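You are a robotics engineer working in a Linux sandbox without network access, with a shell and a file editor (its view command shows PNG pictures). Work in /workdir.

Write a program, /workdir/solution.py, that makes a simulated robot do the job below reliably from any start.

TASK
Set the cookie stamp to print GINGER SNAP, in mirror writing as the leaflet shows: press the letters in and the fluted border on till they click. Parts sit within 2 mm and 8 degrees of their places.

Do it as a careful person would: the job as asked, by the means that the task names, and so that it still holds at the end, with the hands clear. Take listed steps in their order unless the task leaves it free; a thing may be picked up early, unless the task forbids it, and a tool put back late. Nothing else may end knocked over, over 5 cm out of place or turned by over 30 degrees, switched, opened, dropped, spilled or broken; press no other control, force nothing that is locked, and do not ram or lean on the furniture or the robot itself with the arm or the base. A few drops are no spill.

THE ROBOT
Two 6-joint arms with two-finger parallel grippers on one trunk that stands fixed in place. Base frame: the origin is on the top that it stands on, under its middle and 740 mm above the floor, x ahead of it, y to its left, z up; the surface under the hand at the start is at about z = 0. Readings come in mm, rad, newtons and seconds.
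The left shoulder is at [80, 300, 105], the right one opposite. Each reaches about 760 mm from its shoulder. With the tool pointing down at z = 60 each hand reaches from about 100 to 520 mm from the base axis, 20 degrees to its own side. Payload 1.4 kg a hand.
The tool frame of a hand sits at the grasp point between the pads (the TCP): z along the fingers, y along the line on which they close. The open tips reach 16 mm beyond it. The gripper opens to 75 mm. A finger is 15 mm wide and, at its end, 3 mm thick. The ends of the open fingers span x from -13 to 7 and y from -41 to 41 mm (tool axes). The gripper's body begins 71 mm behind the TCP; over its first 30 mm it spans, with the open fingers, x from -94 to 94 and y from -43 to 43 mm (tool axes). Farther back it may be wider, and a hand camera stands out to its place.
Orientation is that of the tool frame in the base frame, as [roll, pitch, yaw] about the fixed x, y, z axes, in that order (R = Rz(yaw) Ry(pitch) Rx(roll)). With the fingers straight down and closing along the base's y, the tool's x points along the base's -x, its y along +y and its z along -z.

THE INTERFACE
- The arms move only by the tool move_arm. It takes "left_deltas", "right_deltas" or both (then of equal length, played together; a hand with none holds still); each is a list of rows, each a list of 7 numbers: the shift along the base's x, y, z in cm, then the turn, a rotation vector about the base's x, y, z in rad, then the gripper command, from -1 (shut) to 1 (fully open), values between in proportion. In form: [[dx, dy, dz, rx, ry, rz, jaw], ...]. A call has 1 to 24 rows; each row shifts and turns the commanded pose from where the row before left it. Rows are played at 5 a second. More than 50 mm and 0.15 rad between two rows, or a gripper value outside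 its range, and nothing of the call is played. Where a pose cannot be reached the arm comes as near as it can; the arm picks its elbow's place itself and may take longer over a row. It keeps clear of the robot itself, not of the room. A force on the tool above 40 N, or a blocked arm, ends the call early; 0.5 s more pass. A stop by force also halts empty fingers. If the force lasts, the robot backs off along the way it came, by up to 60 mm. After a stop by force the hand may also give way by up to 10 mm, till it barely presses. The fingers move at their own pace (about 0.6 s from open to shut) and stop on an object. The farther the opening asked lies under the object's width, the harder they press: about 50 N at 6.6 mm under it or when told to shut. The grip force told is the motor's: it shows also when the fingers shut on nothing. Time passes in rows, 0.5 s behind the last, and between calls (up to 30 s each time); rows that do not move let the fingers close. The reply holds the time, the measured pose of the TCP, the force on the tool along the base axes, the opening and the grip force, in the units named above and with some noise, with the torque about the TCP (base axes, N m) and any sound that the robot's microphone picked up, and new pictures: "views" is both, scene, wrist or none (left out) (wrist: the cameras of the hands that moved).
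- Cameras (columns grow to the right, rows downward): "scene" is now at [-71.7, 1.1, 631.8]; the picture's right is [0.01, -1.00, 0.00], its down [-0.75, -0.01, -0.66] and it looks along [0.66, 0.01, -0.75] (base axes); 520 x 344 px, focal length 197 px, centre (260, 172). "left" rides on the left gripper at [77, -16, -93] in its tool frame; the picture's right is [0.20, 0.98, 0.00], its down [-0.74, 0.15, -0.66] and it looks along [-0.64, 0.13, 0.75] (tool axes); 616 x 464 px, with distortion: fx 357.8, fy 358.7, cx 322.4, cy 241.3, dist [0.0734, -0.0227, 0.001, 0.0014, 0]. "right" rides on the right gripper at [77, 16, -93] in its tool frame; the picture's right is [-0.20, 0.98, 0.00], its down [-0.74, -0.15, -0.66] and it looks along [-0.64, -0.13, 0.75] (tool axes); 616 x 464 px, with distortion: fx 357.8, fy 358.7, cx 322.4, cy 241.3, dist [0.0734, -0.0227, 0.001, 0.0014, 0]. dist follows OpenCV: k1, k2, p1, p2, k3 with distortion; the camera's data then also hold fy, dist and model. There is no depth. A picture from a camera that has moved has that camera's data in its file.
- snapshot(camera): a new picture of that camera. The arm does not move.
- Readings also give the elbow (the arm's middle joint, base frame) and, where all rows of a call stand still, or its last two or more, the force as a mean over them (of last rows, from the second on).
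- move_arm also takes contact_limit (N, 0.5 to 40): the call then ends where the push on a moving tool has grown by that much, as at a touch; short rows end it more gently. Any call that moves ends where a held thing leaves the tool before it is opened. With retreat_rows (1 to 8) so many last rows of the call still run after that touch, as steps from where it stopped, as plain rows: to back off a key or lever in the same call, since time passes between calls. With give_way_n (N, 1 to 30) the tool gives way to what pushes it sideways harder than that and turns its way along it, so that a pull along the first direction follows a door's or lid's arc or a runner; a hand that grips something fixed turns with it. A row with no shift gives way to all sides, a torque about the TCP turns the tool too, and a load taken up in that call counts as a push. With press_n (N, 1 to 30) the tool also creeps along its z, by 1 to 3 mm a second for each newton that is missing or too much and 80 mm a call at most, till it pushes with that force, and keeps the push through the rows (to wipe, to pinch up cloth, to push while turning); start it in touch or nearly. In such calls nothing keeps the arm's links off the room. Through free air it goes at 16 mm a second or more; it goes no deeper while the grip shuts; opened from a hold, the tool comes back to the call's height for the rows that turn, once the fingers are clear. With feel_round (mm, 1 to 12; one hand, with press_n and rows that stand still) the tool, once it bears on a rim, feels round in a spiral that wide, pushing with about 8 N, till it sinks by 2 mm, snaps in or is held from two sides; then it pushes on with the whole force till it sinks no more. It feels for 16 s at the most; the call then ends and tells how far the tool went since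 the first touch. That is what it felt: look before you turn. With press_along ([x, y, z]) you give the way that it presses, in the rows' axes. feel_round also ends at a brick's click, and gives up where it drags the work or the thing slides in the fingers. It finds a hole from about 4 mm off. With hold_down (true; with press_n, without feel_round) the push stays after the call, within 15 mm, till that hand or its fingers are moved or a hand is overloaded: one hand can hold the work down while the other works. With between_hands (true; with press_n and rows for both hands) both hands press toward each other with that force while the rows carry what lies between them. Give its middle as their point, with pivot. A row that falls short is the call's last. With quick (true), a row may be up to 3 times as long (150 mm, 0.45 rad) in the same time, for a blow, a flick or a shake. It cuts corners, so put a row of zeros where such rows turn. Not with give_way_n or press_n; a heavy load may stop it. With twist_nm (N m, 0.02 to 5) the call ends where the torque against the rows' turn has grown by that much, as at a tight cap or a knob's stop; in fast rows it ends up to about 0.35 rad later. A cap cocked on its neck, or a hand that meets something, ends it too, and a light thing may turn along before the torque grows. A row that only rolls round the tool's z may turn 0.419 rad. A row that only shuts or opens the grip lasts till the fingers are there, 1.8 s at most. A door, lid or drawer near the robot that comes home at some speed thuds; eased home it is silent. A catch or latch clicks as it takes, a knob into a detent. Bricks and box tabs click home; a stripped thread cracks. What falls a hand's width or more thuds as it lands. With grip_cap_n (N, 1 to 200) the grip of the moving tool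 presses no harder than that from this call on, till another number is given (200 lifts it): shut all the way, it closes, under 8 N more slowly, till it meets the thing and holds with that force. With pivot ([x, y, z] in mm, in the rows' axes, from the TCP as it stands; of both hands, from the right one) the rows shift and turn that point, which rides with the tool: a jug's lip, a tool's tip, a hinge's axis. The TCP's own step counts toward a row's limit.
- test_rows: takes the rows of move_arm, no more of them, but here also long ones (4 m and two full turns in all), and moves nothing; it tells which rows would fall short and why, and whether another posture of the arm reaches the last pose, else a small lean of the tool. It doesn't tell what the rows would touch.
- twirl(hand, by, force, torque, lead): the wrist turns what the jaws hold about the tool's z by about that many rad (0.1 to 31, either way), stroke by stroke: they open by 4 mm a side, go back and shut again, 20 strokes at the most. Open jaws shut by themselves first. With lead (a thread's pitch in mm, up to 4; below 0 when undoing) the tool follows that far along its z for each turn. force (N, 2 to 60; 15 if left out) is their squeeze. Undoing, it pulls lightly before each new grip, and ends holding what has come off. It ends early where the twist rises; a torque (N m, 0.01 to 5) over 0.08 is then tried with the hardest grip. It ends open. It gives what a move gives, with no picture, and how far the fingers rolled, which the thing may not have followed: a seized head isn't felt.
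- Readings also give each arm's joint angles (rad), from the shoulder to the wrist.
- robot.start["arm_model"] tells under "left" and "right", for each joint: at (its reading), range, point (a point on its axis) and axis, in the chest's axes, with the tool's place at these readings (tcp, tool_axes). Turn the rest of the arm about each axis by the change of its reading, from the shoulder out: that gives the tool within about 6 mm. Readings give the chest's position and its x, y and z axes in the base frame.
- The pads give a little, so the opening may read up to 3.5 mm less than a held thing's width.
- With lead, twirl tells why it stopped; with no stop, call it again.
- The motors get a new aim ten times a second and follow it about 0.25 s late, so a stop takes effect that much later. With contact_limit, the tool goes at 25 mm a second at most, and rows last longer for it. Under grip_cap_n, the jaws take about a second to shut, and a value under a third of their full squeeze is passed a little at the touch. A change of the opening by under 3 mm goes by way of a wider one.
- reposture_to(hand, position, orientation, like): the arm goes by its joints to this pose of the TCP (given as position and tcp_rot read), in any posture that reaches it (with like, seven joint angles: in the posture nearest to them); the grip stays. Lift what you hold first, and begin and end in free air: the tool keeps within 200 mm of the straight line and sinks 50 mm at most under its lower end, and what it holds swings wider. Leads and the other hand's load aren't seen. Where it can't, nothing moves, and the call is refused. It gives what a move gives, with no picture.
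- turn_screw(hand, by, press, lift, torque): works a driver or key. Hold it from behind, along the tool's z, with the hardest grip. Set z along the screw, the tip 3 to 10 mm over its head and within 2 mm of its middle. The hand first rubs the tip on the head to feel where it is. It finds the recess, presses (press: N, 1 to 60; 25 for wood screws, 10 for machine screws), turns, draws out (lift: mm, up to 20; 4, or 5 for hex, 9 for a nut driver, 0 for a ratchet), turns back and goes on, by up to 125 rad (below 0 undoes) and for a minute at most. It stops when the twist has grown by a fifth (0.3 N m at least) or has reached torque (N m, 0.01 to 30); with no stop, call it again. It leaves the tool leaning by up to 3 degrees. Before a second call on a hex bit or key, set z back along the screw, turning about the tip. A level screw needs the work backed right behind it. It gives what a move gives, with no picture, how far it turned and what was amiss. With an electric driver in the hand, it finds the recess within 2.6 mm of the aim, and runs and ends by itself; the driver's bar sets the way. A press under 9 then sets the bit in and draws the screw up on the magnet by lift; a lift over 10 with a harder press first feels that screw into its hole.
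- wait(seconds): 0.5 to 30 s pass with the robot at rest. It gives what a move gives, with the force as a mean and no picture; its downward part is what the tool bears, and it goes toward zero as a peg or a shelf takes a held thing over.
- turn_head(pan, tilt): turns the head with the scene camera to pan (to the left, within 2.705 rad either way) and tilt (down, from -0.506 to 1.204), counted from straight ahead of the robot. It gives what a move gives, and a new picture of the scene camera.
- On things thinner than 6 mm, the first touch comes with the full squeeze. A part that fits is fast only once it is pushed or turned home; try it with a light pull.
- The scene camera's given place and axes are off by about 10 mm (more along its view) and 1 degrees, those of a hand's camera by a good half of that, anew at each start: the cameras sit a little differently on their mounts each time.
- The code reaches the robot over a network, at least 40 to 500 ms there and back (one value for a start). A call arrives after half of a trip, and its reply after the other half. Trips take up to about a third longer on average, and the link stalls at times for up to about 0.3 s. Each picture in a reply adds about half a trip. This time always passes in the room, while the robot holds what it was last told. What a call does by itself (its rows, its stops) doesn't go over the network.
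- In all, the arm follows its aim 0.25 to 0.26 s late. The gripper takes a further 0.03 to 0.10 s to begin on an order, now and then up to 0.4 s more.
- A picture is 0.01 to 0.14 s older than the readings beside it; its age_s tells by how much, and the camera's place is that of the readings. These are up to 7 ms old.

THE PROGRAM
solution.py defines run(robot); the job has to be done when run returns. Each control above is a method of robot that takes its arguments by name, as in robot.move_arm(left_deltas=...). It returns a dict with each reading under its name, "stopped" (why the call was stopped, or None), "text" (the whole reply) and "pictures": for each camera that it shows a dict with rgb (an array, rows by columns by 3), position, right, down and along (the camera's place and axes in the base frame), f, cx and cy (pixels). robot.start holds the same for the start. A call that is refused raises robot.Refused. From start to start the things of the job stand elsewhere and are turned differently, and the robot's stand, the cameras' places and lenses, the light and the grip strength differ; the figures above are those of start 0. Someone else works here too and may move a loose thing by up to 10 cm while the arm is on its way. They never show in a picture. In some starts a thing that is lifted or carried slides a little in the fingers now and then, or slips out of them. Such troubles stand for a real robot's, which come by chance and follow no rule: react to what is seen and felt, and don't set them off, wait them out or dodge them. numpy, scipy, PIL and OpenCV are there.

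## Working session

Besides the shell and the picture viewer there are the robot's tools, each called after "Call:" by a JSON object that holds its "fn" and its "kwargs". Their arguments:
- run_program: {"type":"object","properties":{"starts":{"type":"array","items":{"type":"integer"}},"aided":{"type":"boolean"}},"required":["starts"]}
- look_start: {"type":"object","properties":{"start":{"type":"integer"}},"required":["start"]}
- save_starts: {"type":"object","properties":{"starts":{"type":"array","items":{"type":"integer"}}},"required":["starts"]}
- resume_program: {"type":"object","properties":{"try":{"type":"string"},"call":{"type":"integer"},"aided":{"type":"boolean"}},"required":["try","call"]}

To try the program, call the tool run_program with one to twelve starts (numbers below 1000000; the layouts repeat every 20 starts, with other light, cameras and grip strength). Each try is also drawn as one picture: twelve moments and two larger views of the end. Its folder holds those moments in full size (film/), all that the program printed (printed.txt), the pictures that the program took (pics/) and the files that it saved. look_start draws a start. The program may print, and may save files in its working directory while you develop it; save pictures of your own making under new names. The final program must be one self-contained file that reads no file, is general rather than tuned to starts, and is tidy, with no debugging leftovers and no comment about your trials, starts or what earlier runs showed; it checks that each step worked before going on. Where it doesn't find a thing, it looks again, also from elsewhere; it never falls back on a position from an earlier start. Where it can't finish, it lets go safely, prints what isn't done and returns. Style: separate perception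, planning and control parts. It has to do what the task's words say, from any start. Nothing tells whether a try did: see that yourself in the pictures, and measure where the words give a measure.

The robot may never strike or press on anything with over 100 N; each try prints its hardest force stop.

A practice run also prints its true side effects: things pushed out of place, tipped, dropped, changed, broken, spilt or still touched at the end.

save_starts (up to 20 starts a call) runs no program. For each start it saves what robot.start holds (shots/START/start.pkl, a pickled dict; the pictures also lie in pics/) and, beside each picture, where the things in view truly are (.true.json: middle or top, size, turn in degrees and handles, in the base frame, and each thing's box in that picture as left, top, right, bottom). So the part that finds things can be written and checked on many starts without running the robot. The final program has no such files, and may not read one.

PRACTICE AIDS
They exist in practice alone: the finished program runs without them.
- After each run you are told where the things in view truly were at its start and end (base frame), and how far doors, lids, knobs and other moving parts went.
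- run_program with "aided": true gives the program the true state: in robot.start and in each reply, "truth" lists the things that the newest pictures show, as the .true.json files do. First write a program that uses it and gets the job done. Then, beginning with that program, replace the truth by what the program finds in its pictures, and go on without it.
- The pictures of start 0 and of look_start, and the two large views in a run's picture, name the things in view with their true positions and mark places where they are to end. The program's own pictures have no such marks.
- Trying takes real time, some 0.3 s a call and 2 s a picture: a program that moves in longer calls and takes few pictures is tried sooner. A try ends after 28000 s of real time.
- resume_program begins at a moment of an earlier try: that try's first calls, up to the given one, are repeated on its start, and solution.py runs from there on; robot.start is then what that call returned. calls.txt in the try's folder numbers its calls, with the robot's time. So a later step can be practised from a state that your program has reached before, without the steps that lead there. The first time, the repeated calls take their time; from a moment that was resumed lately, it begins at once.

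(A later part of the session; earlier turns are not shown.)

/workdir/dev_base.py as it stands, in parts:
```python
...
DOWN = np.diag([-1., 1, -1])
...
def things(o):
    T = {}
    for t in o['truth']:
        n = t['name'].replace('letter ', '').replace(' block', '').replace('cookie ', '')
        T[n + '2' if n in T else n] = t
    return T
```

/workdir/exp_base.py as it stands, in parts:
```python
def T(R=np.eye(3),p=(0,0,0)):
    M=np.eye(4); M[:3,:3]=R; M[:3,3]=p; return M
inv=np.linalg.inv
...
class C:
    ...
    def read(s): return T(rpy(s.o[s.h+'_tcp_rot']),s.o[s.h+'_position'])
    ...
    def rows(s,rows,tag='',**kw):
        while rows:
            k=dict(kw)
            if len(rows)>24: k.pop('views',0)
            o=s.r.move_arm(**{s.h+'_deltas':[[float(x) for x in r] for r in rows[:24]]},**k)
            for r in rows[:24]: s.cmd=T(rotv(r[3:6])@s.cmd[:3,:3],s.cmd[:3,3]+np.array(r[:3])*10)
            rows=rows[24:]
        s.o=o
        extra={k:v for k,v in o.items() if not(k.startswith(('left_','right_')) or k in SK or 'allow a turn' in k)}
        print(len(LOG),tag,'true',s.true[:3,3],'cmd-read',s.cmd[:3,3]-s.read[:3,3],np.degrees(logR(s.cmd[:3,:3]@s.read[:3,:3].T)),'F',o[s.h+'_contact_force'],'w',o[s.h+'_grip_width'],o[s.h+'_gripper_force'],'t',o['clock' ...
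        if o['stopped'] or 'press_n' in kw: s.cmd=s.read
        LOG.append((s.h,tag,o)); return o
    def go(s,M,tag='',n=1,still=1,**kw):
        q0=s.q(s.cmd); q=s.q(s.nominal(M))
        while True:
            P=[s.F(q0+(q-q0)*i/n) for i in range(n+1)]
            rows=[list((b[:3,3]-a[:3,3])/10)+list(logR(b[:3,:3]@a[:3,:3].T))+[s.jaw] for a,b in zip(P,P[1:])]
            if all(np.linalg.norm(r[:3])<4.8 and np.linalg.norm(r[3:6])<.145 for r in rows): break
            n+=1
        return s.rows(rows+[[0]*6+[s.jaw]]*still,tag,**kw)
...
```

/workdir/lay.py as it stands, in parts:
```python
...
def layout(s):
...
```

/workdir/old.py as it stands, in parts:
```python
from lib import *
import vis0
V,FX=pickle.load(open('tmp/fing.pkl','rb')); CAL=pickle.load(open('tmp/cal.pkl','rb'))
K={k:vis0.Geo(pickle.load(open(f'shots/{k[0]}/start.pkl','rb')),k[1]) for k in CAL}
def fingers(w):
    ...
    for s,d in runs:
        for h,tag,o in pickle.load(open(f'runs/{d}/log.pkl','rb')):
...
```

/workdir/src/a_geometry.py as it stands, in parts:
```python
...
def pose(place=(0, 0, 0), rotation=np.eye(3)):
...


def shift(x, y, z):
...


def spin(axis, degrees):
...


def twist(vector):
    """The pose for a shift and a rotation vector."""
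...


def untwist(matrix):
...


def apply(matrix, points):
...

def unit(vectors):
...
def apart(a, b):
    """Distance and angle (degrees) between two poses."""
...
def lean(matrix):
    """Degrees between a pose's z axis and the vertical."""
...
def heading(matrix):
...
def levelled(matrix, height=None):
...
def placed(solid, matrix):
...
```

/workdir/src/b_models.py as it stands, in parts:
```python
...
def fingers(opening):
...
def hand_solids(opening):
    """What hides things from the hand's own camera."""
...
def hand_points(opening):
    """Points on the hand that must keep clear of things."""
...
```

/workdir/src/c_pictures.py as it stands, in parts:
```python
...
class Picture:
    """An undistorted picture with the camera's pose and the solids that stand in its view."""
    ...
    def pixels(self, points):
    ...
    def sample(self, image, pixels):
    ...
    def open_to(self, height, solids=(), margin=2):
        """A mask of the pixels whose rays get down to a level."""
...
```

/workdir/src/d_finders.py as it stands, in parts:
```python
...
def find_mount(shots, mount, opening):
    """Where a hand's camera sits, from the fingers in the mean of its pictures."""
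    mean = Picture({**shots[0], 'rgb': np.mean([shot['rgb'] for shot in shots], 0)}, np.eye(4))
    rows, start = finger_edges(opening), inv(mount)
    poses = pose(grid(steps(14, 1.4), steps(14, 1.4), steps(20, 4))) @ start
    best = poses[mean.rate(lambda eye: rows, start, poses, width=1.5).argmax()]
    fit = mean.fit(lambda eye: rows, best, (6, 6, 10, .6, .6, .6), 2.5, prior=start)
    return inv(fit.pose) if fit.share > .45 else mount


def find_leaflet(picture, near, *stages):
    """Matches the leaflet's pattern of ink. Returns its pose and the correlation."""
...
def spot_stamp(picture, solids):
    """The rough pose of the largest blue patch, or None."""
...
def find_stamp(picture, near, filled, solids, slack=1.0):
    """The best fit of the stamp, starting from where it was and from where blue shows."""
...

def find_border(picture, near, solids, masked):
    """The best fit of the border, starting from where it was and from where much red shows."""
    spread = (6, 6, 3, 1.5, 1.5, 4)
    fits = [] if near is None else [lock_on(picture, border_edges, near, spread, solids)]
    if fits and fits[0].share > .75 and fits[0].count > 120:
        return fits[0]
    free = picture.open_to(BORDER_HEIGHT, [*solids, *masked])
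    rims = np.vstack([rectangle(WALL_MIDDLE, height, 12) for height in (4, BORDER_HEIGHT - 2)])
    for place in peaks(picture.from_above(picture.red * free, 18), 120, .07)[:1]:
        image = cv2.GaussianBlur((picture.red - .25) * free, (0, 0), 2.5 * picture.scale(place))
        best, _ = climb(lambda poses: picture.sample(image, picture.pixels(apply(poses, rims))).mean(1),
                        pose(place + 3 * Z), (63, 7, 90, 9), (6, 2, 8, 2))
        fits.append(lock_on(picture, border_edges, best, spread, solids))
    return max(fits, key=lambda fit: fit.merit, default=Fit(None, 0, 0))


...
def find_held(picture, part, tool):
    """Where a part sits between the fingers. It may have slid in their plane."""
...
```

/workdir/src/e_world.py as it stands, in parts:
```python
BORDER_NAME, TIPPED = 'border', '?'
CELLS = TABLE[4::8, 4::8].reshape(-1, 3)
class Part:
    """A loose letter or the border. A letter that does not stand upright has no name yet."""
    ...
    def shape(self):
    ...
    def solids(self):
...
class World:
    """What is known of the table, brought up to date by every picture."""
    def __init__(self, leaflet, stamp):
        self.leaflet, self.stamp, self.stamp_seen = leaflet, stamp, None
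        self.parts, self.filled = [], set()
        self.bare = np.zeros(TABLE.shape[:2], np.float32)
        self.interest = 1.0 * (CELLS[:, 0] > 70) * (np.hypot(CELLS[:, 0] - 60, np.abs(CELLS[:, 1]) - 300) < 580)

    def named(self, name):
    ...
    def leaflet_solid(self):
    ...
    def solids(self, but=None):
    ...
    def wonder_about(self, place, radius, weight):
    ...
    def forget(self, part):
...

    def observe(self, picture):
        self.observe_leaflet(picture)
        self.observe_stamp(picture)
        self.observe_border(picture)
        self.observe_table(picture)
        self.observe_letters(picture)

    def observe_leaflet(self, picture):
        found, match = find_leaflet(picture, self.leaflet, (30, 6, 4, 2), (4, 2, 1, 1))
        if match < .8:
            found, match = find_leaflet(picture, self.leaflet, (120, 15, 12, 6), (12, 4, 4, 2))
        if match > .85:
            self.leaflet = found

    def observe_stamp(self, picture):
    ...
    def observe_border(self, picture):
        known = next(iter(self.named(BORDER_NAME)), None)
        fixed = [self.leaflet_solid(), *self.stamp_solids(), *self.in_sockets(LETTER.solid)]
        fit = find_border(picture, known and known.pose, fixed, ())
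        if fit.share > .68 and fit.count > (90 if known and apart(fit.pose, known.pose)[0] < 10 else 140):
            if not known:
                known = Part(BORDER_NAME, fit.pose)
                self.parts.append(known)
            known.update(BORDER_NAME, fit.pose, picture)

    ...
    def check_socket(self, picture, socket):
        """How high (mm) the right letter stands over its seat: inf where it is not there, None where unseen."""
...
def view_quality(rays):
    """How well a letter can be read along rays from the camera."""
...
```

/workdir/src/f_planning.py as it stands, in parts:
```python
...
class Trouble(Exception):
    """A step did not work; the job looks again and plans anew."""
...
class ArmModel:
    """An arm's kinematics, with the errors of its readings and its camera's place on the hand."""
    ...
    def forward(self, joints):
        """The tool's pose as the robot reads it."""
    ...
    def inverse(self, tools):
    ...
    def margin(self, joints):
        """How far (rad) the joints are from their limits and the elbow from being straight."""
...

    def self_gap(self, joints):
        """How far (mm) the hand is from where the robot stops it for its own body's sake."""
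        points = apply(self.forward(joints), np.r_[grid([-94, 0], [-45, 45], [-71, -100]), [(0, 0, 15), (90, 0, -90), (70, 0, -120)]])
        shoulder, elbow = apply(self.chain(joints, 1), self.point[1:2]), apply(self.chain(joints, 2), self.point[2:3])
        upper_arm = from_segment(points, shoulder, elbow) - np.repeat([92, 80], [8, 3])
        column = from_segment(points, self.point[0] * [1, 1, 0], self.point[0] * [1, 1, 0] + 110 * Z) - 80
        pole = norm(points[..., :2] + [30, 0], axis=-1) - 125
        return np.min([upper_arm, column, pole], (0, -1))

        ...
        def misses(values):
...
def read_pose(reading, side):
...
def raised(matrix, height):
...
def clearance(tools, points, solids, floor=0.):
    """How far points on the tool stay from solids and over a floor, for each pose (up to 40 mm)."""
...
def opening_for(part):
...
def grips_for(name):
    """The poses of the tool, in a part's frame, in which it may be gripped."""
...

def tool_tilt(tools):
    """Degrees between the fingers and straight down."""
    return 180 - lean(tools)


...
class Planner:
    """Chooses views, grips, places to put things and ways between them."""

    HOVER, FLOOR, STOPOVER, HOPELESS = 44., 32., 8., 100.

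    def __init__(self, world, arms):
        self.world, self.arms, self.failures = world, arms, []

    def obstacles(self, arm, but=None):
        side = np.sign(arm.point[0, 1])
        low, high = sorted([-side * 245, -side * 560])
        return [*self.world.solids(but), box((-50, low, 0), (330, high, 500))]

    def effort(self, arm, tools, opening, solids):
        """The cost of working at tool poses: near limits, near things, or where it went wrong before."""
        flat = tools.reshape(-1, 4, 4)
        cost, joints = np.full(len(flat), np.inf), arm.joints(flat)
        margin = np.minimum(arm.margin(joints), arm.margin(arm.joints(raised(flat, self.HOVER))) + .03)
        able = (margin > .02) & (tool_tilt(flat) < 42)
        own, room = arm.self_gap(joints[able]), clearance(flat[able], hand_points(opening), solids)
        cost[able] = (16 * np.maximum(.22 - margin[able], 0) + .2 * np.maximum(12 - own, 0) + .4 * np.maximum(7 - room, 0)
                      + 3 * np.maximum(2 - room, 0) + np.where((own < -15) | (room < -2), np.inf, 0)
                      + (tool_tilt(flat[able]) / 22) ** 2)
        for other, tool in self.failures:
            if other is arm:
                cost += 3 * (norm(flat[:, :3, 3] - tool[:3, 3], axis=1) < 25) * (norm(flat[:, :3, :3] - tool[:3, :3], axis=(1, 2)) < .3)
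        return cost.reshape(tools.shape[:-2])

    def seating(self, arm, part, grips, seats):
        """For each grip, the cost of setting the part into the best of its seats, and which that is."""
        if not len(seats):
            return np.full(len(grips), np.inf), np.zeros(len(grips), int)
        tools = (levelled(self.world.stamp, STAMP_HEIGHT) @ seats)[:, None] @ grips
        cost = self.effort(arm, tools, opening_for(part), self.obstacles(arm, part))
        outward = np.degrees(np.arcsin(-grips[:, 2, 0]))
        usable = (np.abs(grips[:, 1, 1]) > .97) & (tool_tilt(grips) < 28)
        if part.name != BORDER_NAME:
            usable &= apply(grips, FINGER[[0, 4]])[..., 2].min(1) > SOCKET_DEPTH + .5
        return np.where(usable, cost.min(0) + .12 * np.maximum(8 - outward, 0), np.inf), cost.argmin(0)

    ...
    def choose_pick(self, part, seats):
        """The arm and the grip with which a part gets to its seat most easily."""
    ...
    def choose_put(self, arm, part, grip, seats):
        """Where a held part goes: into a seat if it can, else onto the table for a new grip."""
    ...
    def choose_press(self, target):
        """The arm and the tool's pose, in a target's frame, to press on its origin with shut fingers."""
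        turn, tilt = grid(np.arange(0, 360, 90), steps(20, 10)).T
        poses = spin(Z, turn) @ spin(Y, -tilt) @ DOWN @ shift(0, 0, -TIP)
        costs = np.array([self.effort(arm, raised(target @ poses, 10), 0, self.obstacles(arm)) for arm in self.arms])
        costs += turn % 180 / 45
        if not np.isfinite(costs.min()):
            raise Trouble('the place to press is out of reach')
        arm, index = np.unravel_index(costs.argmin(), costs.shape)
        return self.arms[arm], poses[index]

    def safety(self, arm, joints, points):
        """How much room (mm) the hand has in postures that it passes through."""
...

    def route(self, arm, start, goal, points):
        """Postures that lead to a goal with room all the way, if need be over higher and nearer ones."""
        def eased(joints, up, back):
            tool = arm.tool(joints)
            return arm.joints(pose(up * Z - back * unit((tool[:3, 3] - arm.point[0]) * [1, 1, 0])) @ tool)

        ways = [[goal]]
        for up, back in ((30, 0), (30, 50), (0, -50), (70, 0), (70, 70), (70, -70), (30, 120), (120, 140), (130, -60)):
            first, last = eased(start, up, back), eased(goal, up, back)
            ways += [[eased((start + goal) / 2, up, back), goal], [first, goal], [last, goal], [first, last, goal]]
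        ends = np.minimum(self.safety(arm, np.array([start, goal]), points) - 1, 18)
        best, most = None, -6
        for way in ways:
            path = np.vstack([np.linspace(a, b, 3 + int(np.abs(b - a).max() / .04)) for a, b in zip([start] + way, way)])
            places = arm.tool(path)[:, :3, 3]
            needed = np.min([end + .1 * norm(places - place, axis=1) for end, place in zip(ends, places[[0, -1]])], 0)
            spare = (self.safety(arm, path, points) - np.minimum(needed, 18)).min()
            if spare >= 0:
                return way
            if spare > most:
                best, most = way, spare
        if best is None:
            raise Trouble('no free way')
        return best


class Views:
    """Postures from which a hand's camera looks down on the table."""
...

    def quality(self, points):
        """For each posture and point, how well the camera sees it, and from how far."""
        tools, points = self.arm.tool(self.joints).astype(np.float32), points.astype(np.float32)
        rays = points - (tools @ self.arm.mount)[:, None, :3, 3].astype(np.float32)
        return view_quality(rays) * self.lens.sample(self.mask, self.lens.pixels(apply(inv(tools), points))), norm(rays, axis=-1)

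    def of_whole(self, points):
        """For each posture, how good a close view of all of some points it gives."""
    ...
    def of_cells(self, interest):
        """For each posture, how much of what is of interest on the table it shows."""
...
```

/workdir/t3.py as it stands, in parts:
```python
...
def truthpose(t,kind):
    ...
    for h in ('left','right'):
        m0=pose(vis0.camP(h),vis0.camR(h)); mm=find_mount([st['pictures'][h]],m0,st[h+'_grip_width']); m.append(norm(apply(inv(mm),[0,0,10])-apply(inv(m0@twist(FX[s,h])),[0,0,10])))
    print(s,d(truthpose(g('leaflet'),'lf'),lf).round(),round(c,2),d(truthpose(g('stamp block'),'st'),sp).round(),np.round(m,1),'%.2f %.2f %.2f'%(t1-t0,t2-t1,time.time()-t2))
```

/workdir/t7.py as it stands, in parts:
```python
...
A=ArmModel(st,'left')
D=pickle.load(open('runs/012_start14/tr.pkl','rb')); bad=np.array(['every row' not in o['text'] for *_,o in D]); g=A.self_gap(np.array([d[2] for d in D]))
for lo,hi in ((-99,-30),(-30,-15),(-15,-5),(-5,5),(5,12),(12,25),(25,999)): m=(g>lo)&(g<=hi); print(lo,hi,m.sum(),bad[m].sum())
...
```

```bash
cd /workdir; python - <<'E'
s=open('src/f_planning.py').read()
s=s.replace("arm.margin(arm.joints(raised(flat, self.HOVER))) + .03)","arm.margin(arm.joints(raised(flat, 22))) + .02)")
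s=s.replace("(tool_tilt(grips) < 28)","(tool_tilt(grips) < 38)")
s=s.replace("    HOVER, FLOOR, STOPOVER, HOPELESS = 44., 32., 8., 100.","    FLOOR, STOPOVER, HOPELESS = 32., 8., 100.")
s=s.replace('''    def self_gap(self''','''    def within_reach(self, tool):
        """The joints for a pose in free air; at the end of the arm's reach the fingers point outward a little."""
        tip = apply(tool, TIP * Z)
        axis = unit(np.cross(tip - self.point[0], Z))
        joints = self.joints(pose(tip) @ spin(axis, np.arange(0, 20.)) @ pose(-tip) @ tool)
        return joints[(np.minimum(self.margin(joints), .04) - 1e-3 * np.arange(20)).argmax()]

    def self_gap(self''')
s=s.replace('''        return [*self.world.solids(but), box((-50, low, 0), (330, high, 500))]''','''        leaflet = self.world.leaflet_solid() - [0, 0, 0, self.world.leaflet_doubt]
        return [leaflet, *self.world.solids(but)[1:], box((-50, low, 0), (330, high, 500))]''')
s=s.replace('''    def route(self''','''    def choose_view(self, views, gains, now, points, room):
        """The safe view with the most gain for the way there, and that gain."""
        gains = gains * .4 ** views.uses / (1 + .4 * np.abs(views.joints - now).max(1))
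        gains *= np.clip(self.safety(views.arm, views.joints, points) - room, 0, 1)
        return gains.argmax(), gains.max()

    def route(self''')
open('src/f_planning.py','w').write(s)
s=open('src/e_world.py').read()
s=s.replace("self.leaflet, self.stamp, self.stamp_seen = leaflet, stamp, None","self.leaflet, self.leaflet_doubt, self.stamp, self.stamp_seen = leaflet, 30, stamp, None")
s=s.replace("            self.leaflet = found\n","            self.leaflet, self.leaflet_doubt = found, 0\n")
s=s.replace('''    def observe(self, picture):
        self.observe_leaflet(picture)
        self.observe_stamp(picture)
        self.observe_border(picture)
''','''    def observe(self, picture, held=None):
        self.observe_leaflet(picture)
        self.observe_stamp(picture)
        if not held or held.name != BORDER_NAME:
            self.observe_border(picture)
''')
s=s.replace("fit = find_border(picture, known and known.pose, fixed, ())","fit = find_border(picture, known and known.pose, fixed)")
open('src/e_world.py','w').write(s)
s=open('src/d_finders.py').read()
s=s.replace("def find_border(picture, near, solids, masked):","def find_border(picture, near, solids):").replace("picture.open_to(BORDER_HEIGHT, [*solids, *masked])","picture.open_to(BORDER_HEIGHT, solids)")
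open('src/d_finders.py','w').write(s)
E
cat > src/g_control.py <<'E'
# ======================================================================================
# Control
# ======================================================================================

HOVER, STILL = 44.0, [0.0] * 6


class Arm:
    """Moves one arm. Its joints lag and stick, so every move starts from the latest reading."""

    def __init__(self, robot, side):
        self.robot, self.side, self.reading = robot, side, robot.start
        self.model, self.opening, self.sounds = ArmModel(robot.start, side), JAW_OPEN, []
        self.parking = self.model.joints(shift(*self.model.point[0, :2], 0) @ spin(Z, 35 * np.sign(self.model.point[0, 1]))
                                         @ shift(220, 0, 160) @ DOWN)

    @property
    def joints(self):
        return self.model.inverse(read_pose(self.reading, self.side))

    @property
    def tool(self):
        return self.model.tool(self.joints)

    @property
    def width(self):
        return self.reading[self.side + '_grip_width']

    @property
    def force(self):
        return np.array(self.reading[self.side + '_contact_force'])

    def heard(self, sound):
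        """Whether a sound came since this was last asked."""
        earlier, self.sounds = self.sounds, [text for text in self.sounds if sound not in text]
        return earlier != self.sounds

    def take(self, reading):
        self.reading = reading
        if reading.get('heard'):
            self.sounds.append(str(reading['heard']))

    def picture(self):
        self.take(self.robot.snapshot(camera=self.side))
        return self.placed_picture(self.reading)

    def placed_picture(self, reading):
        tool = self.model.tool(self.model.inverse(read_pose(reading, self.side)))
        hand = hand_solids(round(reading[self.side + '_grip_width']))
        return Picture(reading['pictures'][self.side], tool @ self.model.mount, [placed(solid, tool) for solid in hand])

    def play(self, rows, **options):
        """Plays rows, as many calls as it takes. Tells whether they ran to their end."""
        rows = [[*map(float, row), 2 * self.opening / JAW_OPEN - 1] for row in rows]
        for first in range(0, len(rows), 24):
            self.take(self.robot.move_arm(**{self.side + '_deltas': rows[first:first + 24]}, **options))
            if self.reading['stopped'] or any('out of reach' in key for key in self.reading):
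                return False
        return True

    def grip(self, opening):
        self.opening = opening
        self.play([STILL] * 2)

    def follow(self, way, pace=42, **options):
        """Goes through postures, by at most pace (mm) a row."""
        rows = []
        for start, end in zip([self.joints] + way, way):
            for count in range(1, 200):
                poses = self.model.forward(np.linspace(start, end, count + 1))
                shifts = np.diff(poses[:, :3, 3], axis=0)
                turns = untwist(poses[1:] @ inv(poses[:-1]))[:, 3:]
                if norm(shifts, axis=1).max() < pace and norm(turns, axis=1).max() < .14:
                    break
            rows += list(np.c_[shifts / 10, turns])
        return self.play(rows + [STILL] * (len(rows) > 2), **options)

    def move(self, tool, **options):
        """A short move near things."""
        joints = self.model.within_reach(tool)
        if self.model.margin(joints) < -.1 or apart(tool, self.tool)[0] > 130:
            raise Trouble('out of reach')
        return self.follow([joints], 14, **options)

    def error(self, tool):
        """How far the fingertips are from a pose: sideways and in height (mm), and in angle (degrees)."""
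        step = apply(tool, TIP * Z) - apply(self.tool, TIP * Z)
        return np.array([norm(step[:2]), abs(step[2]), apart(tool, self.tool)[1]])

    def settle(self, tool, tolerance, guarded=False):
        """Creeps up on a pose. Tells whether nothing stood in the way."""
        before, reachable = self.force, self.model.tool(self.model.within_reach(tool))
        for _ in range(6):
            if (self.error(reachable) < tolerance).all():
                break
            long_way = guarded and self.error(reachable)[:2].max() > 4
            free = self.move(tool, **({'contact_limit': 14} if long_way else {}))
            if not free or norm(self.force - before) > 20:
                return False
        return True

    def feel_down(self):
        """Feels for the hole under what it holds and pushes that in."""
        self.play([STILL] * 2, press_n=3, feel_round=4, press_along=[0, 0, -1])


# ======================================================================================
# The job
# ======================================================================================

class Job:
    """Works with one arm at a time, the other parked, and looks before and after every step."""

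    def __init__(self, robot):
        self.robot, self.arms = robot, {side: Arm(robot, side) for side in ('left', 'right')}
        self.arm = self.world = self.planner = self.held = self.grip = None
        self.views, self.unclicked, self.framed = {}, set(), False

    # ---- getting about ----

    def outline(self):
        """The points of the hand and of what it holds."""
        points = hand_points(max(self.arm.opening, self.arm.width))
        return np.r_[points, apply(inv(self.grip), self.held.shape.points[::3, :3])] if self.held else points

    def travel(self, goal):
        for _ in range(3):
            arrived = self.arm.follow(self.planner.route(self.arm.model, self.arm.joints, goal, self.outline()))
            self.check_hold()
            if arrived and np.abs(self.arm.joints - goal).max() < .15:
                return
        raise Trouble('the arm does not get there')

    def hover(self, tool):
        self.travel(self.arm.model.within_reach(raised(tool, HOVER)))
        return self.look()

    def rise(self):
        """Goes straight up, till the hand and its load are over everything on the table."""
        for _ in range(3):
            tool = self.arm.tool
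            beside_stamp = norm((tool - self.world.stamp)[:2, 3]) < 150
            height = (68 if beside_stamp else 54) - apply(tool, self.outline())[:, 2].min()
            if height < 8:
                return
            self.arm.move(raised(tool, height + 2))

    def use(self, side):
        if self.arm and self.arm.side != side:
            self.park()
        self.arm = self.arms[side]

    def park(self):
        self.rise()
        self.arm.opening = JAW_OPEN
        self.travel(self.arm.parking)

    # ---- looking ----

    def look(self):
        picture = self.arm.picture()
        self.check_hold()
        if self.held:
            tool = self.arm.tool
            self.held.pose = tool @ inv(self.grip)
            found = find_held(picture, self.held, tool)
            if found is not None:
                self.held.pose, self.held.seen, self.grip = found, picture, inv(found) @ tool
            picture.solids += self.held.solids()
        self.world.observe(picture, self.held)
        return picture

    def go_to_view(self, gains, least=0., sides=None, room=20):
        """Goes to the best view by gains(views), if that is worth it."""
        options = []
        for side in sides or ([self.arm.side] if self.held else self.views):
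            arm, views = self.arms[side], self.views[side]
            points = self.outline() if self.held else hand_points(JAW_OPEN)
            index, gain = self.planner.choose_view(views, gains(views), arm.joints, points, room)
            options.append((gain * (1 if arm is self.arm else .4), side, index))
        gain, side, index = max(options)
        if gain <= least:
            return False
        self.use(side)
        self.views[side].uses[index] += 1
        self.rise()
        if not self.held:
            self.arm.opening = JAW_OPEN
        self.travel(self.views[side].joints[index])
        return True

    def explore(self, least=0., sides=None):
        return self.go_to_view(lambda views: views.of_cells(self.world.interest), least, sides) and self.look()

    def view_stamp(self):
        """A picture that shows the stamp, looked for more and more widely."""
        for attempt in range(8):
            corners = apply(self.world.stamp, PLATE.corners)
            if attempt < 2:
                self.go_to_view(lambda views: views.of_whole(corners))
            else:
                self.world.wonder_about(corners.mean(0), 90, 3)
                self.go_to_view(lambda views: views.of_cells(self.world.interest))
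            if self.look() is self.world.stamp_seen:
                return self.world.stamp_seen
        raise Trouble('the stamp is not to be seen')

    def survey(self):
        """Finds the leaflet and the stamp with the head's camera."""
        for arm in self.arms.values():
            arm.follow([arm.parking])
        for pan, tilt in ((0, .9), (.3, .8), (-.3, .8), (0, .7)):
            picture = Picture(self.robot.turn_head(pan=pan, tilt=tilt)['pictures']['scene'])
            leaflet, match = find_leaflet(picture, shift(560, 0, 0), (340, 20, 0), (30, 10, 15, 5), (8, 4, 4, 2))
            stamp = spot_stamp(picture, [placed(LEAFLET_SOLID, leaflet)])
            if match > .55 and stamp is not None:
                self.world = World(leaflet, stamp @ spin(Z, 180 * (stamp[0, 0] < 0)))
                self.planner = Planner(self.world, [arm.model for arm in self.arms.values()])
                return
        raise Trouble('the stamp and its leaflet are not to be seen')

    def calibrate(self, side):
        """Learns an arm's errors from views of the stamp in unlike postures."""
        self.use(side)
        arm, world, shot = self.arm, self.world, self.robot.start['pictures'][side]
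        given, readings, sightings = arm.model.mount, [], []
        arm.model.mount = find_mount([shot], given, self.robot.start[side + '_grip_width'])
        self.views[side] = Views(arm.model, shot)

        def unlike(views):
            distances = [norm(views.joints - joints, axis=1) for joints, _ in sightings[-7:]]
            return views.of_whole(apply(world.stamp, PLATE.corners)) ** .5 * np.min([np.full(len(views.joints), 2), *distances], 0) ** 2

        for _ in range(24):
            self.go_to_view(unlike, sides=[side], room=35)
            picture = arm.picture()
            readings.append(arm.reading)
            fit = find_stamp(picture, world.stamp, (), [world.leaflet_solid()], slack=5)
            if fit.share < .85 or fit.count < 150:
                continue
            world.stamp = levelled(fit.pose, STAMP_HEIGHT)
            sightings.append((arm.joints, picture.view @ fit.pose))
            if len(sightings) >= 7:
                arm.model.mount = find_mount([reading['pictures'][side] for reading in readings], given, arm.width)
                world.stamp, misses = arm.model.calibrate(*map(np.array, zip(*sightings[-7:])), world.stamp)
                if misses.max() < 5:
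                    for reading in readings[-7:]:
                        world.observe(arm.placed_picture(reading))
                    return
                arm.model.offsets, arm.model.stand = np.zeros(6), np.eye(4)
        raise Trouble(f'the {side} camera gets no steady view of the stamp')

    def prepare(self):
        self.survey()
        for side in self.arms:
            self.calibrate(side)
            for _ in range(3):
                sheet = apply(self.world.leaflet, LEAFLET_CELLS[200::3])
                if self.world.leaflet_doubt and self.go_to_view(lambda views: views.showing(sheet).mean(1) ** 3, sides=[side]):
                    self.look()
            own = np.sign(self.arm.model.point[0, 1]) * CELLS[:, 1] > -30
            for _ in range(7):
                if len(self.world.parts) <= len(TEXT) and self.go_to_view(lambda views: views.of_cells(self.world.interest * own), 8, [side]):
                    self.look()
        self.world.leaflet_doubt = min(self.world.leaflet_doubt, 8)

    def locate(self, name):
        """The parts that may be the one of that name."""
        for _ in range(24):
            parts = self.world.named(name) or (name != BORDER_NAME and self.world.named(TIPPED))
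            if parts:
                return parts
            self.explore()
        return []

    # ---- handling ----

    def check_hold(self):
        if self.held and self.arm.width < (1.2 if self.held.name == BORDER_NAME else 8):
            self.held.pose, lost, self.held = self.arm.tool @ inv(self.grip), self.held, None
            self.world.forget(lost)
            raise Trouble('it slipped out of the fingers')

    def pick_up(self, pick):
        self.use(pick.arm.side)
        arm, part, grip, name = self.arm, pick.part, pick.grip, pick.part.name
        self.rise()
        arm.opening = opening_for(part)
        planned = part.pose
        picture = self.hover(planned @ grip)
        if part.seen is not picture:
            self.planner.failures.append((arm.model, planned @ grip))
            self.world.forget(part)
            raise Trouble('it is not where it was')
        cost = self.planner.effort(arm.model, part.pose @ grip, arm.opening, self.planner.obstacles(arm.model, part))
        if part.name != name or (np.array(apart(part.pose, planned)) > (14, 20)).any() or not np.isfinite(cost):
            raise Trouble('it lies otherwise than thought')
        self.planner.failures.append((arm.model, part.pose @ grip))
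        arm.settle(raised(part.pose @ grip, 20), (2, 4, 2.5))
        free = arm.settle(part.pose @ grip, (1.5, 1.5, 2), guarded=True)
        for _ in range(2):
            self.look()
            if not free or (arm.error(part.pose @ grip) < (2, 1.8, 3)).all():
                break
            free = arm.settle(part.pose @ grip, (1.2, 1.2, 2), guarded=True)
        if (arm.error(part.pose @ grip) > (5, 4.5, 8)).any():
            raise Trouble('the fingers do not get round it')
        arm.grip(0)
        if not (1.2 < arm.width < 6 if name == BORDER_NAME else 12 < arm.width < 23):
            arm.grip(opening_for(part))
            raise Trouble('the grip missed')
        self.planner.failures.pop()
        self.world.parts = [other for other in self.world.parts if other is not part]
        self.held, self.grip = part, squared(inv(part.pose) @ arm.tool, grip)
        self.rise()
        self.look()

    def let_go(self):
        """Opens the fingers and lifts them off. Returns the part."""
        part, self.held = self.held, None
        part.pose = self.arm.tool @ inv(self.grip)
        self.arm.grip(opening_for(part))
        self.rise()
        return part

    def put_down(self, matrix):
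        arm = self.arm
        self.hover(raised(matrix @ self.grip, 10))
        if clearance(matrix[None], self.held.shape.points[:, :3], self.world.solids(), -40)[0] < 4:
            raise Trouble('the place is taken')
        if apply(matrix @ self.grip, hand_points(arm.width))[:, 2].min() < 0:
            raise Trouble('it has slid in the fingers')
        arm.settle(raised(matrix @ self.grip, 14), (4, 4, 3))
        arm.settle(raised(matrix @ self.grip, -.5), (5, 1.5, 5), guarded=True)
        self.check_hold()
        part = self.let_go()
        self.world.parts.append(part)
        if part.seen is not self.look():
            self.world.forget(part)

    def offset(self, seat):
        """How far the held part is from a seat: sideways and, at its highest corner, above it."""
        local = inv(self.world.stamp @ seat) @ self.held.pose
        corners = self.held.shape.corners[::2]
        return norm(local[:2, 3]), (apply(local, corners) - corners)[:, 2].max()

    def insert(self, seat):
        """Lowers the held part over its seat, feels it in and lets go. Tells whether it clicked."""
        arm, world = self.arm, self.world
        planned = world.stamp @ seat @ self.grip
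        if self.hover(planned) is not world.stamp_seen:
            self.planner.failures.append((arm.model, planned))
            self.view_stamp()
            raise Trouble('the stamp is not where it was')
        if (np.array(apart(world.stamp @ seat @ self.grip, planned)) > (14, 10)).any():
            raise Trouble('the stamp or the part has moved')
        self.planner.failures.append((arm.model, planned))
        for height, tolerance in ((31, (1.5, 2.5, 1.5)), (14.5, (.9, 2, 1.2))):
            for _ in range(3):
                if not arm.settle(raised(world.stamp @ seat @ self.grip, height), tolerance, guarded=height < 30):
                    raise Trouble('something is in the way')
                if self.look() is not world.stamp_seen:
                    raise Trouble('the stamp is hidden')
                error = arm.error(raised(world.stamp @ seat @ self.grip, height))
                if (error < np.add(tolerance, (.7, 1.5, 2.5))).all():
                    break
            if error[0] > 3:
                raise Trouble('the hand does not come to rest over the seat')
        arm.heard('snap')
        arm.feel_down()
        clicked = arm.heard('snap')
        if not clicked:
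            self.look()
            aside, above = self.offset(seat)
            if aside > 2.5 or above > 8.5:
                raise Trouble('it does not go in')
        self.planner.failures.pop()
        return self.let_go(), clicked and not arm.heard('pop')

    def press(self, point):
        """Presses on a point, given in the stamp's frame, with shut fingers. Tells whether it clicked."""
        for _ in range(3):
            model, grip = self.planner.choose_press(self.world.stamp @ pose(point))
            self.use(model.side)
            self.rise()
            self.arm.opening, planned = 0, self.world.stamp
            if self.hover(planned @ pose(point) @ grip) is not self.world.stamp_seen:
                self.planner.failures.append((model, raised(planned @ pose(point) @ grip, 10)))
                self.view_stamp()
            elif apart(planned, self.world.stamp)[0] < 14:
                target = self.world.stamp @ pose(point) @ grip
                self.arm.settle(raised(target, 15), (1.2, 3, 3))
                self.arm.heard('snap')
                self.arm.move(raised(target, -9), contact_limit=14)
                self.rise()
                return self.arm.heard('snap')
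        raise Trouble('the place to press is hidden')

    # ---- the steps ----

    def standing(self, socket, picture):
        """How high a letter stands over its seat; inf if it is not in its socket."""
        for _ in range(4):
            height = self.world.check_socket(picture, socket)
            if height is not None and np.isfinite(height):
                return height
            picture = self.view_stamp()
        return np.inf

    def secure_letter(self, socket, picture):
        """Presses a letter that has not clicked or stands proud. Tells whether it is home."""
        for _ in range(3):
            height = self.standing(socket, picture)
            if height < 1.3 and socket not in self.unclicked:
                return True
            if not np.isfinite(height):
                break
            self.press(apply(SEATS[socket], LETTER_HEIGHT * Z))
            self.unclicked.discard(socket)
            picture = self.look()
        self.world.filled.discard(socket)
        self.world.wonder_about(self.world.stamp[:3, 3], 70, 3)
        return False

    def secure_border(self, part, clicked):
        """Presses on the border's walls till it clicks. Tells whether it is home."""
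        self.world.parts.append(part)
        for side in ((-1, 0), (1, 0), (0, -1), (0, 1), (-1, 0), (1, 0)):
            if not clicked:
                clicked = self.press(apply(BORDER_SEAT, (*WALL_MIDDLE * side, BORDER_HEIGHT)))
        for _ in range(4):
            if self.view_stamp() is part.seen:
                local = inv(self.world.stamp @ BORDER_SEAT) @ part.pose
                if norm(local[:2, 3]) < 2.5 and local[2, 3] < (3 if clicked else 1.5) and lean(local) < 2.5:
                    return not self.arm.heard('pop')
        return False

    def install(self, name, seat, secure):
        """Brings a part of that name to its seat, by way of the table if need be."""
        seats = seat @ spin(Z, [0, 180] if name == BORDER_NAME or name in SAME_UPSIDE_DOWN else [0])
        self.planner.failures.clear()
        for _ in range(16):
            try:
                if not self.held:
                    picks = [self.planner.choose_pick(part, seats if part.name == name else ()) for part in self.locate(name)]
                    if not picks or min(pick.cost for pick in picks) >= Planner.HOPELESS:
                        return False
                    self.pick_up(min(picks, key=lambda pick: pick.cost))
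                put = self.planner.choose_put(self.arm.model, self.held, self.grip, seats if self.held.name == name else ())
                if put.seat is not None:
                    if secure(*self.insert(put.seat)):
                        return True
                elif put.pose is not None:
                    self.put_down(put.pose)
                else:
                    self.explore()
            except Trouble:
                self.rise()
        self.set_down()
        return False

    def set_down(self):
        """Gets rid of what the hand holds, on the table."""
        for _ in range(4):
            try:
                if self.held:
                    put = self.planner.choose_put(self.arm.model, self.held, self.grip, ())
                    self.put_down(put.pose) if put.pose is not None else self.explore()
            except Trouble:
                self.rise()

    def set_letter(self, socket):
        def secure(part, clicked):
            self.world.filled.add(socket)
            if not clicked:
                self.unclicked.add(socket)
            return self.secure_letter(socket, self.look())

        self.install(TEXT[socket], SEATS[socket], secure)

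    def set_letters(self):
        for _ in range(3):
            for socket in range(len(TEXT)):
                if socket not in self.world.filled:
                    self.set_letter(socket)
            if any([arm.heard('pop') for arm in self.arms.values()]):
                self.unclicked |= self.world.filled
            picture = self.view_stamp()
            if all([self.secure_letter(socket, picture) for socket in sorted(self.world.filled)]) and not self.missing():
                return

    def missing(self):
        return [TEXT[socket] for socket in range(len(TEXT)) if socket not in self.world.filled]

    def work(self):
        self.prepare()
        self.set_letters()
        if not self.missing():
            self.framed = self.install(BORDER_NAME, BORDER_SEAT, self.secure_border)

    def finish(self):
        """Leaves the hands empty and clear of the work."""
        if self.arm:
            self.set_down()
            self.park()


def run(robot):
    job = Job(robot)
    for step in (job.work, job.finish):
        try:
            step()
        except (Trouble, robot.Refused) as trouble:
            print('Stopped:', trouble)
    missing = job.missing() if job.world else TEXT
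    if missing:
        print('Not done: the letters', ' '.join(missing), 'are not in their sockets.')
    print('The stamp is set to GINGER SNAP.' if job.framed else 'Not done: the border is not on.')
E
python - <<'E'
s=open('/workdir/src/f_planning.py').read()
s=s.replace('''def tool_tilt(''','''def squared(grip, planned):
    """A grip as it is once the fingers have shut and turned the part to face them."""
    axis = planned[:3, 1]
    result = pose(grip[:3, 3], twist(np.r_[0, 0, 0, np.cross(grip[:3, 1], axis)])[:3, :3] @ grip[:3, :3])
    return pose(axis * (axis @ apply(planned, TIP * Z) - axis @ apply(result, TIP * Z))) @ result


def tool_tilt(''')
s=s.replace('''    def quality(self, points):
        """For each posture and point, how well the camera sees it, and from how far."""
        tools, points = self.arm.tool(self.joints).astype(np.float32), points.astype(np.float32)
        rays = points - (tools @ self.arm.mount)[:, None, :3, 3].astype(np.float32)
        return view_quality(rays) * self.lens.sample(self.mask, self.lens.pixels(apply(inv(tools), points))), norm(rays, axis=-1)
''','''    def showing(self, points):
        """For each posture and point, whether the point is in the picture."""
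        return self.lens.sample(self.mask, self.lens.pixels(apply(inv(self.arm.tool(self.joints)), points)))

    def quality(self, points):
        """For each posture and point, how well the camera sees it, and from how far."""
        rays = points - (self.arm.tool(self.joints) @ self.arm.mount)[:, None, :3, 3]
        return view_quality(rays) * self.showing(points), norm(rays, axis=-1)
''')
open('/workdir/src/f_planning.py','w').write(s)
E
cat > t8.py <<'E'
from t3 import *
def world_of(s):
    L=layout(s); g=lambda n:[t for t in L if n in t['name']][0]
    W=World(truthpose(g('leaflet'),'lf'),truthpose(g('stamp block'),'st')); W.leaflet_doubt=0; W.bare[:]=1
    for t in L:
        if t['name'].endswith('pan'):
            q=np.abs(apply(inv(pose(t['centre'])@spin(Z,t['yaw'])),TABLE.reshape(-1,3))[:,:2]); W.bare[(q<np.array(t['size'][:2])/2).all(1).reshape(W.bare.shape)]=0
        elif t['name'].startswith('letter'):
            M=truthpose(t,'l'); n=t['name'][7].upper()
            if t['tilt']>20: M=pose(t['centre'])@spin(Z,{3:90,15:0,16:0}[s])@spin(Y,t['tilt'])@shift(0,0,-13); n='?'
            W.parts.append(Part(n,M))
    W.parts.append(Part(BORDER_NAME,truthpose(g('fluted'),'bo'))); return W
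if __name__=='__main__':
  for s in map(int,sys.argv[1:]):
    st=pickle.load(open(f'shots/{s}/start.pkl','rb')); A=[ArmModel(st,h) for h in ('left','right')]; W=world_of(s); P=Planner(W,A); out=[]; t0=time.time()
    for k,(name,seat) in enumerate(list(zip(TEXT,SEATS))+[(BORDER_NAME,BORDER_SEAT)]):
        seats=seat@spin(Z,[0,180] if name==BORDER_NAME or name in SAME_UPSIDE_DOWN else [0]); o=name[:2]+':'
        for it in range(5):
            parts=W.named(name) or W.named('?')
            if not parts: o+='-'; W.filled.add(k); break
            pk=min([P.choose_pick(p,seats if p.name==name else ()) for p in parts],key=lambda p:p.cost)
            if pk.cost>=100: o+='FAIL%.0f'%pk.cost; break
            p=pk.part; W.parts.remove(p); put=P.choose_put(pk.arm,p,pk.grip,seats if p.name==name else ())
            o+='%s%.0f/%.0f'%(pk.arm.side[0],tool_tilt(p.pose@pk.grip),pk.cost)
            try:
                pts=np.r_[hand_points(18),apply(inv(pk.grip),p.shape.points[::3,:3])]
                a=pk.arm.within_reach(raised(p.pose@pk.grip,54)); P.route(pk.arm,a,pk.arm.within_reach(raised((W.stamp@put.seat if put.seat is not None else raised(put.pose,10))@pk.grip,44)),pts)
            except Trouble: o+='NOWAY'
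            if put.seat is not None: W.filled.add(k); break
            o+='>'; p.pose=put.pose
            if p.name=='?' and lean(p.pose)<25: p.name=name; p.pose=levelled(p.pose,0)
            elif p.name=='?':
                z=p.pose[:3,2]; p.pose=p.pose@np.eye(4); c=apply(p.pose,MIDDLE); ax=unit(np.cross(z,Z)); p.pose=shift(c[0],c[1],9)@spin(ax,lean(p.pose)-90)@pose(-c)@p.pose
            W.parts.append(p)
        out.append(o)
    print(s,' '.join(out),'%.0fs'%(time.time()-t0),flush=True)
E
python t8.py 0 1 2 3 4 5 6 7 8 9 > tmp/o1 2>&1 & python t8.py 10 11 12 13 14 15 16 17 18 19 > tmp/o2 2>&1; wait; cat tmp/o1 tmp/o2
```

```text
0 G:l10/2 I:r25/4 N:l5/2 G:l35/8 E:l5/2 R:r35/8 S:l5/2 N:r20/6 A:l15/7 P:l15/2 bo:r10/2 0s
1 G:r5/2 I:r20/3 N:l5/2 G:l0/3 E:l5/2 R:r0/10>l5/2 S:l5/2 N:r5/2 A:l5/2 P:l0/10>l5/2 bo:r10/2 1s
2 G:r10/2 I:r25/12>l5/2 N:l5/2 G:l10/5 E:l5/2 R:l10/5 S:l5/2 N:l0/3 A:l5/2 P:r20/3 bo:r10/2 1s
3 G:r20/3 I:r25/4 N:l15/2 G:l42/16>l15/2 E:l10/2 R:r20/11>l10/2 S:l10/2 N:r20/3 A:l5/2 P:l5/2 bo:r10/2 1s
4 G:l10/2 I:r25/4 N:l5/2 G:l20/11 E:l5/2 R:l5/3 S:l5/2 N:r20/3 A:l5/3 P:l10/4 bo:r10/2 1s
5 G:r5/2 I:r5/2 N:r5/2 G:- E:r10/6 R:r5/4 S:r5/2 N:l20/3 A:l15/4 P:l0/10>r5/2 bo:r10/2 1s
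6 G:l10/2 I:r25/4 N:l5/2 G:l5/2 E:l20/11>l5/2 R:l25/4 S:l5/2 N:l10/2 A:l15/5 P:l0/4 bo:r10/2 1s
7 G:l0/10>r5/2 I:- N:l5/2 G:r0/10>l5/2 E:l5/2 R:r0/10>l5/2 S:l5/2 N:l10/3 A:l5/2 P:l5/2 bo:r10/2 2s
8 G:l15/3 I:r5/2 N:l10/2 G:FAILinf E:l5/10>l5/2 R:- S:l10/2 N:r15/2 A:l5/2 P:r5/3 bo:r10/2 1s
9 G:l10/3 I:r5/2 N:r5/2 G:- E:l5/3 R:r0/10>l5/2 S:l5/2 N:r10/6 A:l20/3 P:l0/3 bo:r10/2 1s
10 G:l5/2 I:l10/2 N:l5/2 G:r20/4 E:l5/2 R:r30/5 S:l5/2 N:r10/2 A:l5/2 P:l10/5 bo:r10/2 0s
11 G:r10/4 I:r0/2 N:r15/3 G:- E:l20/3 R:r5/2 S:l25/4 N:r10/4 A:r20/3 P:r5/2 bo:r10/2 0s
12 G:l35/7 I:r15/7 N:r5/2 G:- E:r35/7 R:r5/2 S:r5/2 N:r20/4 A:l15/3 P:l25/7 bo:r10/2 0s
13 G:l5/5 I:l25/4 N:l5/2 G:- E:l5/3 R:l5/2 S:l5/2 N:l5/2 A:l5/2 P:l5/2 bo:r10/2 0s
14 G:r5/2 I:r5/9 N:r5/2 G:r5/10>l5/2 E:l5/2 R:r0/10>l5/2 S:l5/2 N:l5/2 A:r15/2 P:l0/2 bo:r10/2 1s
15 G:r10/2 I:r23/20>l42/16>l10/2 N:l10/2 G:l10/2 E:l5/5 R:r30/6 S:l5/2 N:r10/2 A:l5/2 P:l0/10>l5/2 bo:r10/2 1s
16 G:r5/2 I:l12/20>l42/16>r5/2 N:r5/2 G:- E:r15/3 R:r5/2 S:r35/7 N:l35/8 A:l35/7 P:r10/3 bo:r10/2 1s
17 G:l15/2 I:l20/3 N:l5/3 G:l30/5 E:l5/3 R:l15/7 S:l5/2 N:r10/2 A:l15/2 P:l5/5 bo:r10/2 0s
18 G:r0/4 I:r5/2 N:r5/2 G:l20/4 E:r25/5 R:- S:l20/4 N:l20/3 A:r5/2 P:l10/2 bo:r10/2 0s
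19 G:r0/10>l5/2 I:l10/2 N:l5/2 G:- E:l0/2 R:r15/11>l5/2 S:l5/2 N:l15/2 A:l25/13>l5/2 P:l5/2 bo:r10/2 2s
```

```bash
cd /workdir; cat > t9.py <<'E'
from t8 import *
s=8; st=pickle.load(open(f'shots/{s}/start.pkl','rb')); A=[ArmModel(st,h) for h in ('left','right')]; W=world_of(s); P=Planner(W,A)
for p in W.named('G'): print(p.pose[:3,3],heading(p.pose))
p=min(W.named('G'),key=lambda p:p.pose[0,3]); a=A[int(p.pose[1,3]<0)]; G=grips_for('G'); T=p.pose@G; q=a.joints(T)
for i in np.where(a.margin(q)>-.05)[0]:
    if i%15 in (0,2,4,7,10,14): print(i//15*90,i%15*5-35,a.margin(q[i]).round(2),a.self_gap(q[i]).round(),clearance(T[i:i+1],hand_points(34),P.obstacles(a,p)),q[i])
A=A[0]
D=pickle.load(open('runs/012_start14/tr.pkl','rb')); g=A.self_gap(np.array([d[2] for d in D]))
for d,x in zip(D,g):
    r=np.hypot(d[0][0]-60,d[0][1]-300)
    if r<125 and d[0][2]<50: print(int(r),d[2][1:],int(x),d[3]['text'][27:75].replace('\n',' '))
E
python t9.py
```

```text
[375. 292.   4.] -14.999999999999998
[ 163. -311.    4.] -97.0
0 -35 0.39 -38.0 [19.48] [-1.02 -0.05  2.55  1.15  1.21  0.58]
0 -25 0.4 -44.0 [19.79] [-0.93 -0.25  2.58  1.14  1.28  0.71]
0 -15 0.4 -49.0 [20.14] [-0.8  -0.43  2.6   1.14  1.37  0.87]
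0 0 0.38 -51.0 [17.96] [-0.5  -0.64  2.62  1.16  1.57  1.19]
0 15 0.32 -48.0 [17.53] [-0.08 -0.68  2.61  1.22  1.83  1.62]
90 -35 0.27 -32.0 [5.51] [-0.12  0.23  2.25  1.27  1.57  0.01]
90 -25 0.34 -42.0 [19.79] [-0.11  0.05  2.33  1.2   1.57  0.01]
90 -15 0.4 -55.0 [20.14] [-0.11 -0.15  2.42  1.13  1.57  0.01]
90 0 0.48 -78.0 [17.96] [-0.11 -0.46  2.54  1.06  1.57  0.01]
90 15 0.4 -73.0 [17.53] [-0.11 -0.81  2.66  1.03  1.58  0.02]
90 35 0.19 -56.0 [17.27] [-0.08 -1.34  2.79  1.09  1.59  0.03]
180 -35 0.39 -37.0 [19.48] [ 0.79 -0.04  2.54  1.15  1.93 -0.57]
180 -25 0.4 -43.0 [19.79] [ 0.7  -0.24  2.57  1.14  1.86 -0.7 ]
180 -15 0.4 -48.0 [20.14] [ 0.58 -0.42  2.6   1.14  1.77 -0.86]
180 0 0.38 -51.0 [17.96] [ 0.28 -0.63  2.62  1.15  1.57 -1.17]
180 15 0.32 -49.0 [17.53] [-0.14 -0.68  2.61  1.22  1.31 -1.59]
270 -35 -0.05 -47.0 [19.48] [ 2.97 -0.78  2.95  1.58  1.6  -0.04]
83 [-0.72  2.68  1.37  1.03 -1.91] -70  row 8, 9, 10 (row 8: the arm would meet the rob
80 [-0.57  2.7   1.22  1.8  -0.83] -67  row 8, 9, 10 (row 8: the arm would meet the rob
113 [-0.55  2.62  1.11  1.49  1.16] -40  row 10 (row 10: the arm would meet the robot's 
120 [0.31 2.19 1.28 1.45 0.16] -12 
94 [-0.62  2.63  1.13  1.58  0.89] -58  row 9, 10 (row 9: the arm would meet the robot'
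92 [-0.15  2.52  1.14  1.36  0.49] -34  row 10 (row 10: the arm would meet the robot's 
103 [-0.05  2.48  1.14  1.84 -0.51] -24 
74 [ 0.07  2.51  1.19  1.82 -0.33] -35  row 9, 10 (row 9: the arm would meet the robot'
97 [-0.19  2.51  1.13  1.75 -0.51] -29  row 10 (row 10: the arm would meet the robot's 
112 [-0.62  2.61  1.09  1.71  1.14] -45  row 9, 10 (row 9: the arm would meet the robot'
120 [0.16 2.25 1.21 1.54 0.06] -25 
119 [-0.02  2.41  1.13  1.33  0.52] -5  row 9, 10 (row 9: the arm would meet the robot'
73 [-0.26  2.69  1.19  1.27  0.53] -72  row 9, 10 (row 9: the arm would meet the robot'
113 [-0.46  2.55  1.02  1.56 -0.38] -30  row 9, 10 (row 9: the arm would meet the robot'
108 [-0.05  2.51  1.13  1.24  0.59] -28  row 9, 10 (row 9: the arm would meet the robot'
121 [0.17 2.25 1.21 1.48 0.17] -16 
121 [-0.37  2.67  1.08  1.19  1.  ] -37  row 8, 9, 10 (row 8: the arm would meet the rob
124 [-0.92  2.72  0.9   1.56 -0.01] -77  row 8, 9, 10 (row 8: the arm would meet the rob
76 [-0.22  2.62  1.17  1.31  0.52] -62  row 9, 10 (row 9: the arm would meet the robot'
116 [0.03 2.33 1.15 1.51 0.16] -28 
94 [-0.46  2.58  1.1   1.52  0.57] -40  row 9, 10 (row 9: the arm would meet the robot'
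105 [-0.41  2.54  1.04  1.57  0.19] -53  row 10 (row 10: the arm would meet the robot's 
106 [-0.73  2.69  1.22  0.96 -1.63] -64  row 9, 10 (row 9: the arm would meet the robot'
92 [-0.9   2.7   1.09  1.76  0.62] -54  row 10 (row 10: the arm would meet the robot's 
92 [-0.74  2.68  1.3   1.   -1.76] -68  row 9, 10 (row 9: the arm would meet the robot'
109 [-0.64  2.68  1.25  0.89 -1.81] -61  row 9, 10 (row 9: the arm would meet the robot'
102 [-0.25  2.52  1.11  1.41  0.59] -31 
104 [-0.56  2.59  1.02  1.54 -0.29] -43  row 9, 10 (row 9: the arm would meet the robot'
106 [0.26 2.29 1.25 1.37 0.26] -10  row 10 (row 10: the arm would meet the robot's 
93 [-0.41  2.58  1.12  1.45  0.67] -48  row 9, 10 (row 9: the arm would meet the robot'
118 [0.21 2.27 1.22 1.4  0.26] -7 
70 [-1.06  2.72  1.26  1.9   0.96] -76  row 9, 10 (row 9: the arm would meet the robot'
100 [-0.75  2.65  1.04  1.7   0.57] -43  row 10 (row 10: the arm would meet the robot's 
89 [-0.83  2.68  1.07  1.63  0.27] -52  row 9, 10 (row 9: the arm would meet the robot'
98 [-0.34  2.54  1.1   1.68 -0.57] -34  row 8, 9, 10 (row 8: the arm would meet the rob
108 [-0.63  2.62  1.1   1.46 -1.12] -48  row 9, 10 (row 9: the arm would meet the robot'
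114 [0.02 2.33 1.15 1.52 0.12] -33  row 10 (row 10: the arm would meet the robot's 
114 [-0.6   2.61  0.98  1.63  0.36] -37  row 10 (row 10: the arm would meet the robot's 
98 [-0.94  2.71  1.02  1.57  0.  ] -74  row 8, 9, 10 (row 8: the arm would meet the rob
86 [-0.69  2.64  1.08  1.54 -0.22] -53  row 8, 9, 10 (row 8: the arm would meet the rob
92 [-1.26  2.79  1.28  2.19  1.03] -65  row 9, 10 (row 9: the arm would meet the robot'
90 [-0.03  2.6   1.14  1.94 -0.51] -50  row 10 (row 10: the arm would meet the robot's 
78 [-1.02  2.71  1.14  1.68  0.34] -49  row 9, 10 (row 9: the arm would meet the robot'
84 [-0.99  2.71  1.15  1.84  0.77] -65  row 9, 10 (row 9: the arm would meet the robot'
117 [-0.15  2.42  1.09  1.5   0.31] -22  row 10 (row 10: the arm would meet the robot's 
91 [-0.16  2.64  1.14  1.93 -0.59] -55  row 8, 9, 10 (row 8: the arm would meet the rob
91 [-0.63  2.62  1.06  1.59  0.26] -47  row 9, 10 (row 9: the arm would meet the robot'
95 [-0.01  2.41  1.17  1.44  0.27] -25  row 9, 10 (row 9: the arm would meet the robot'
```

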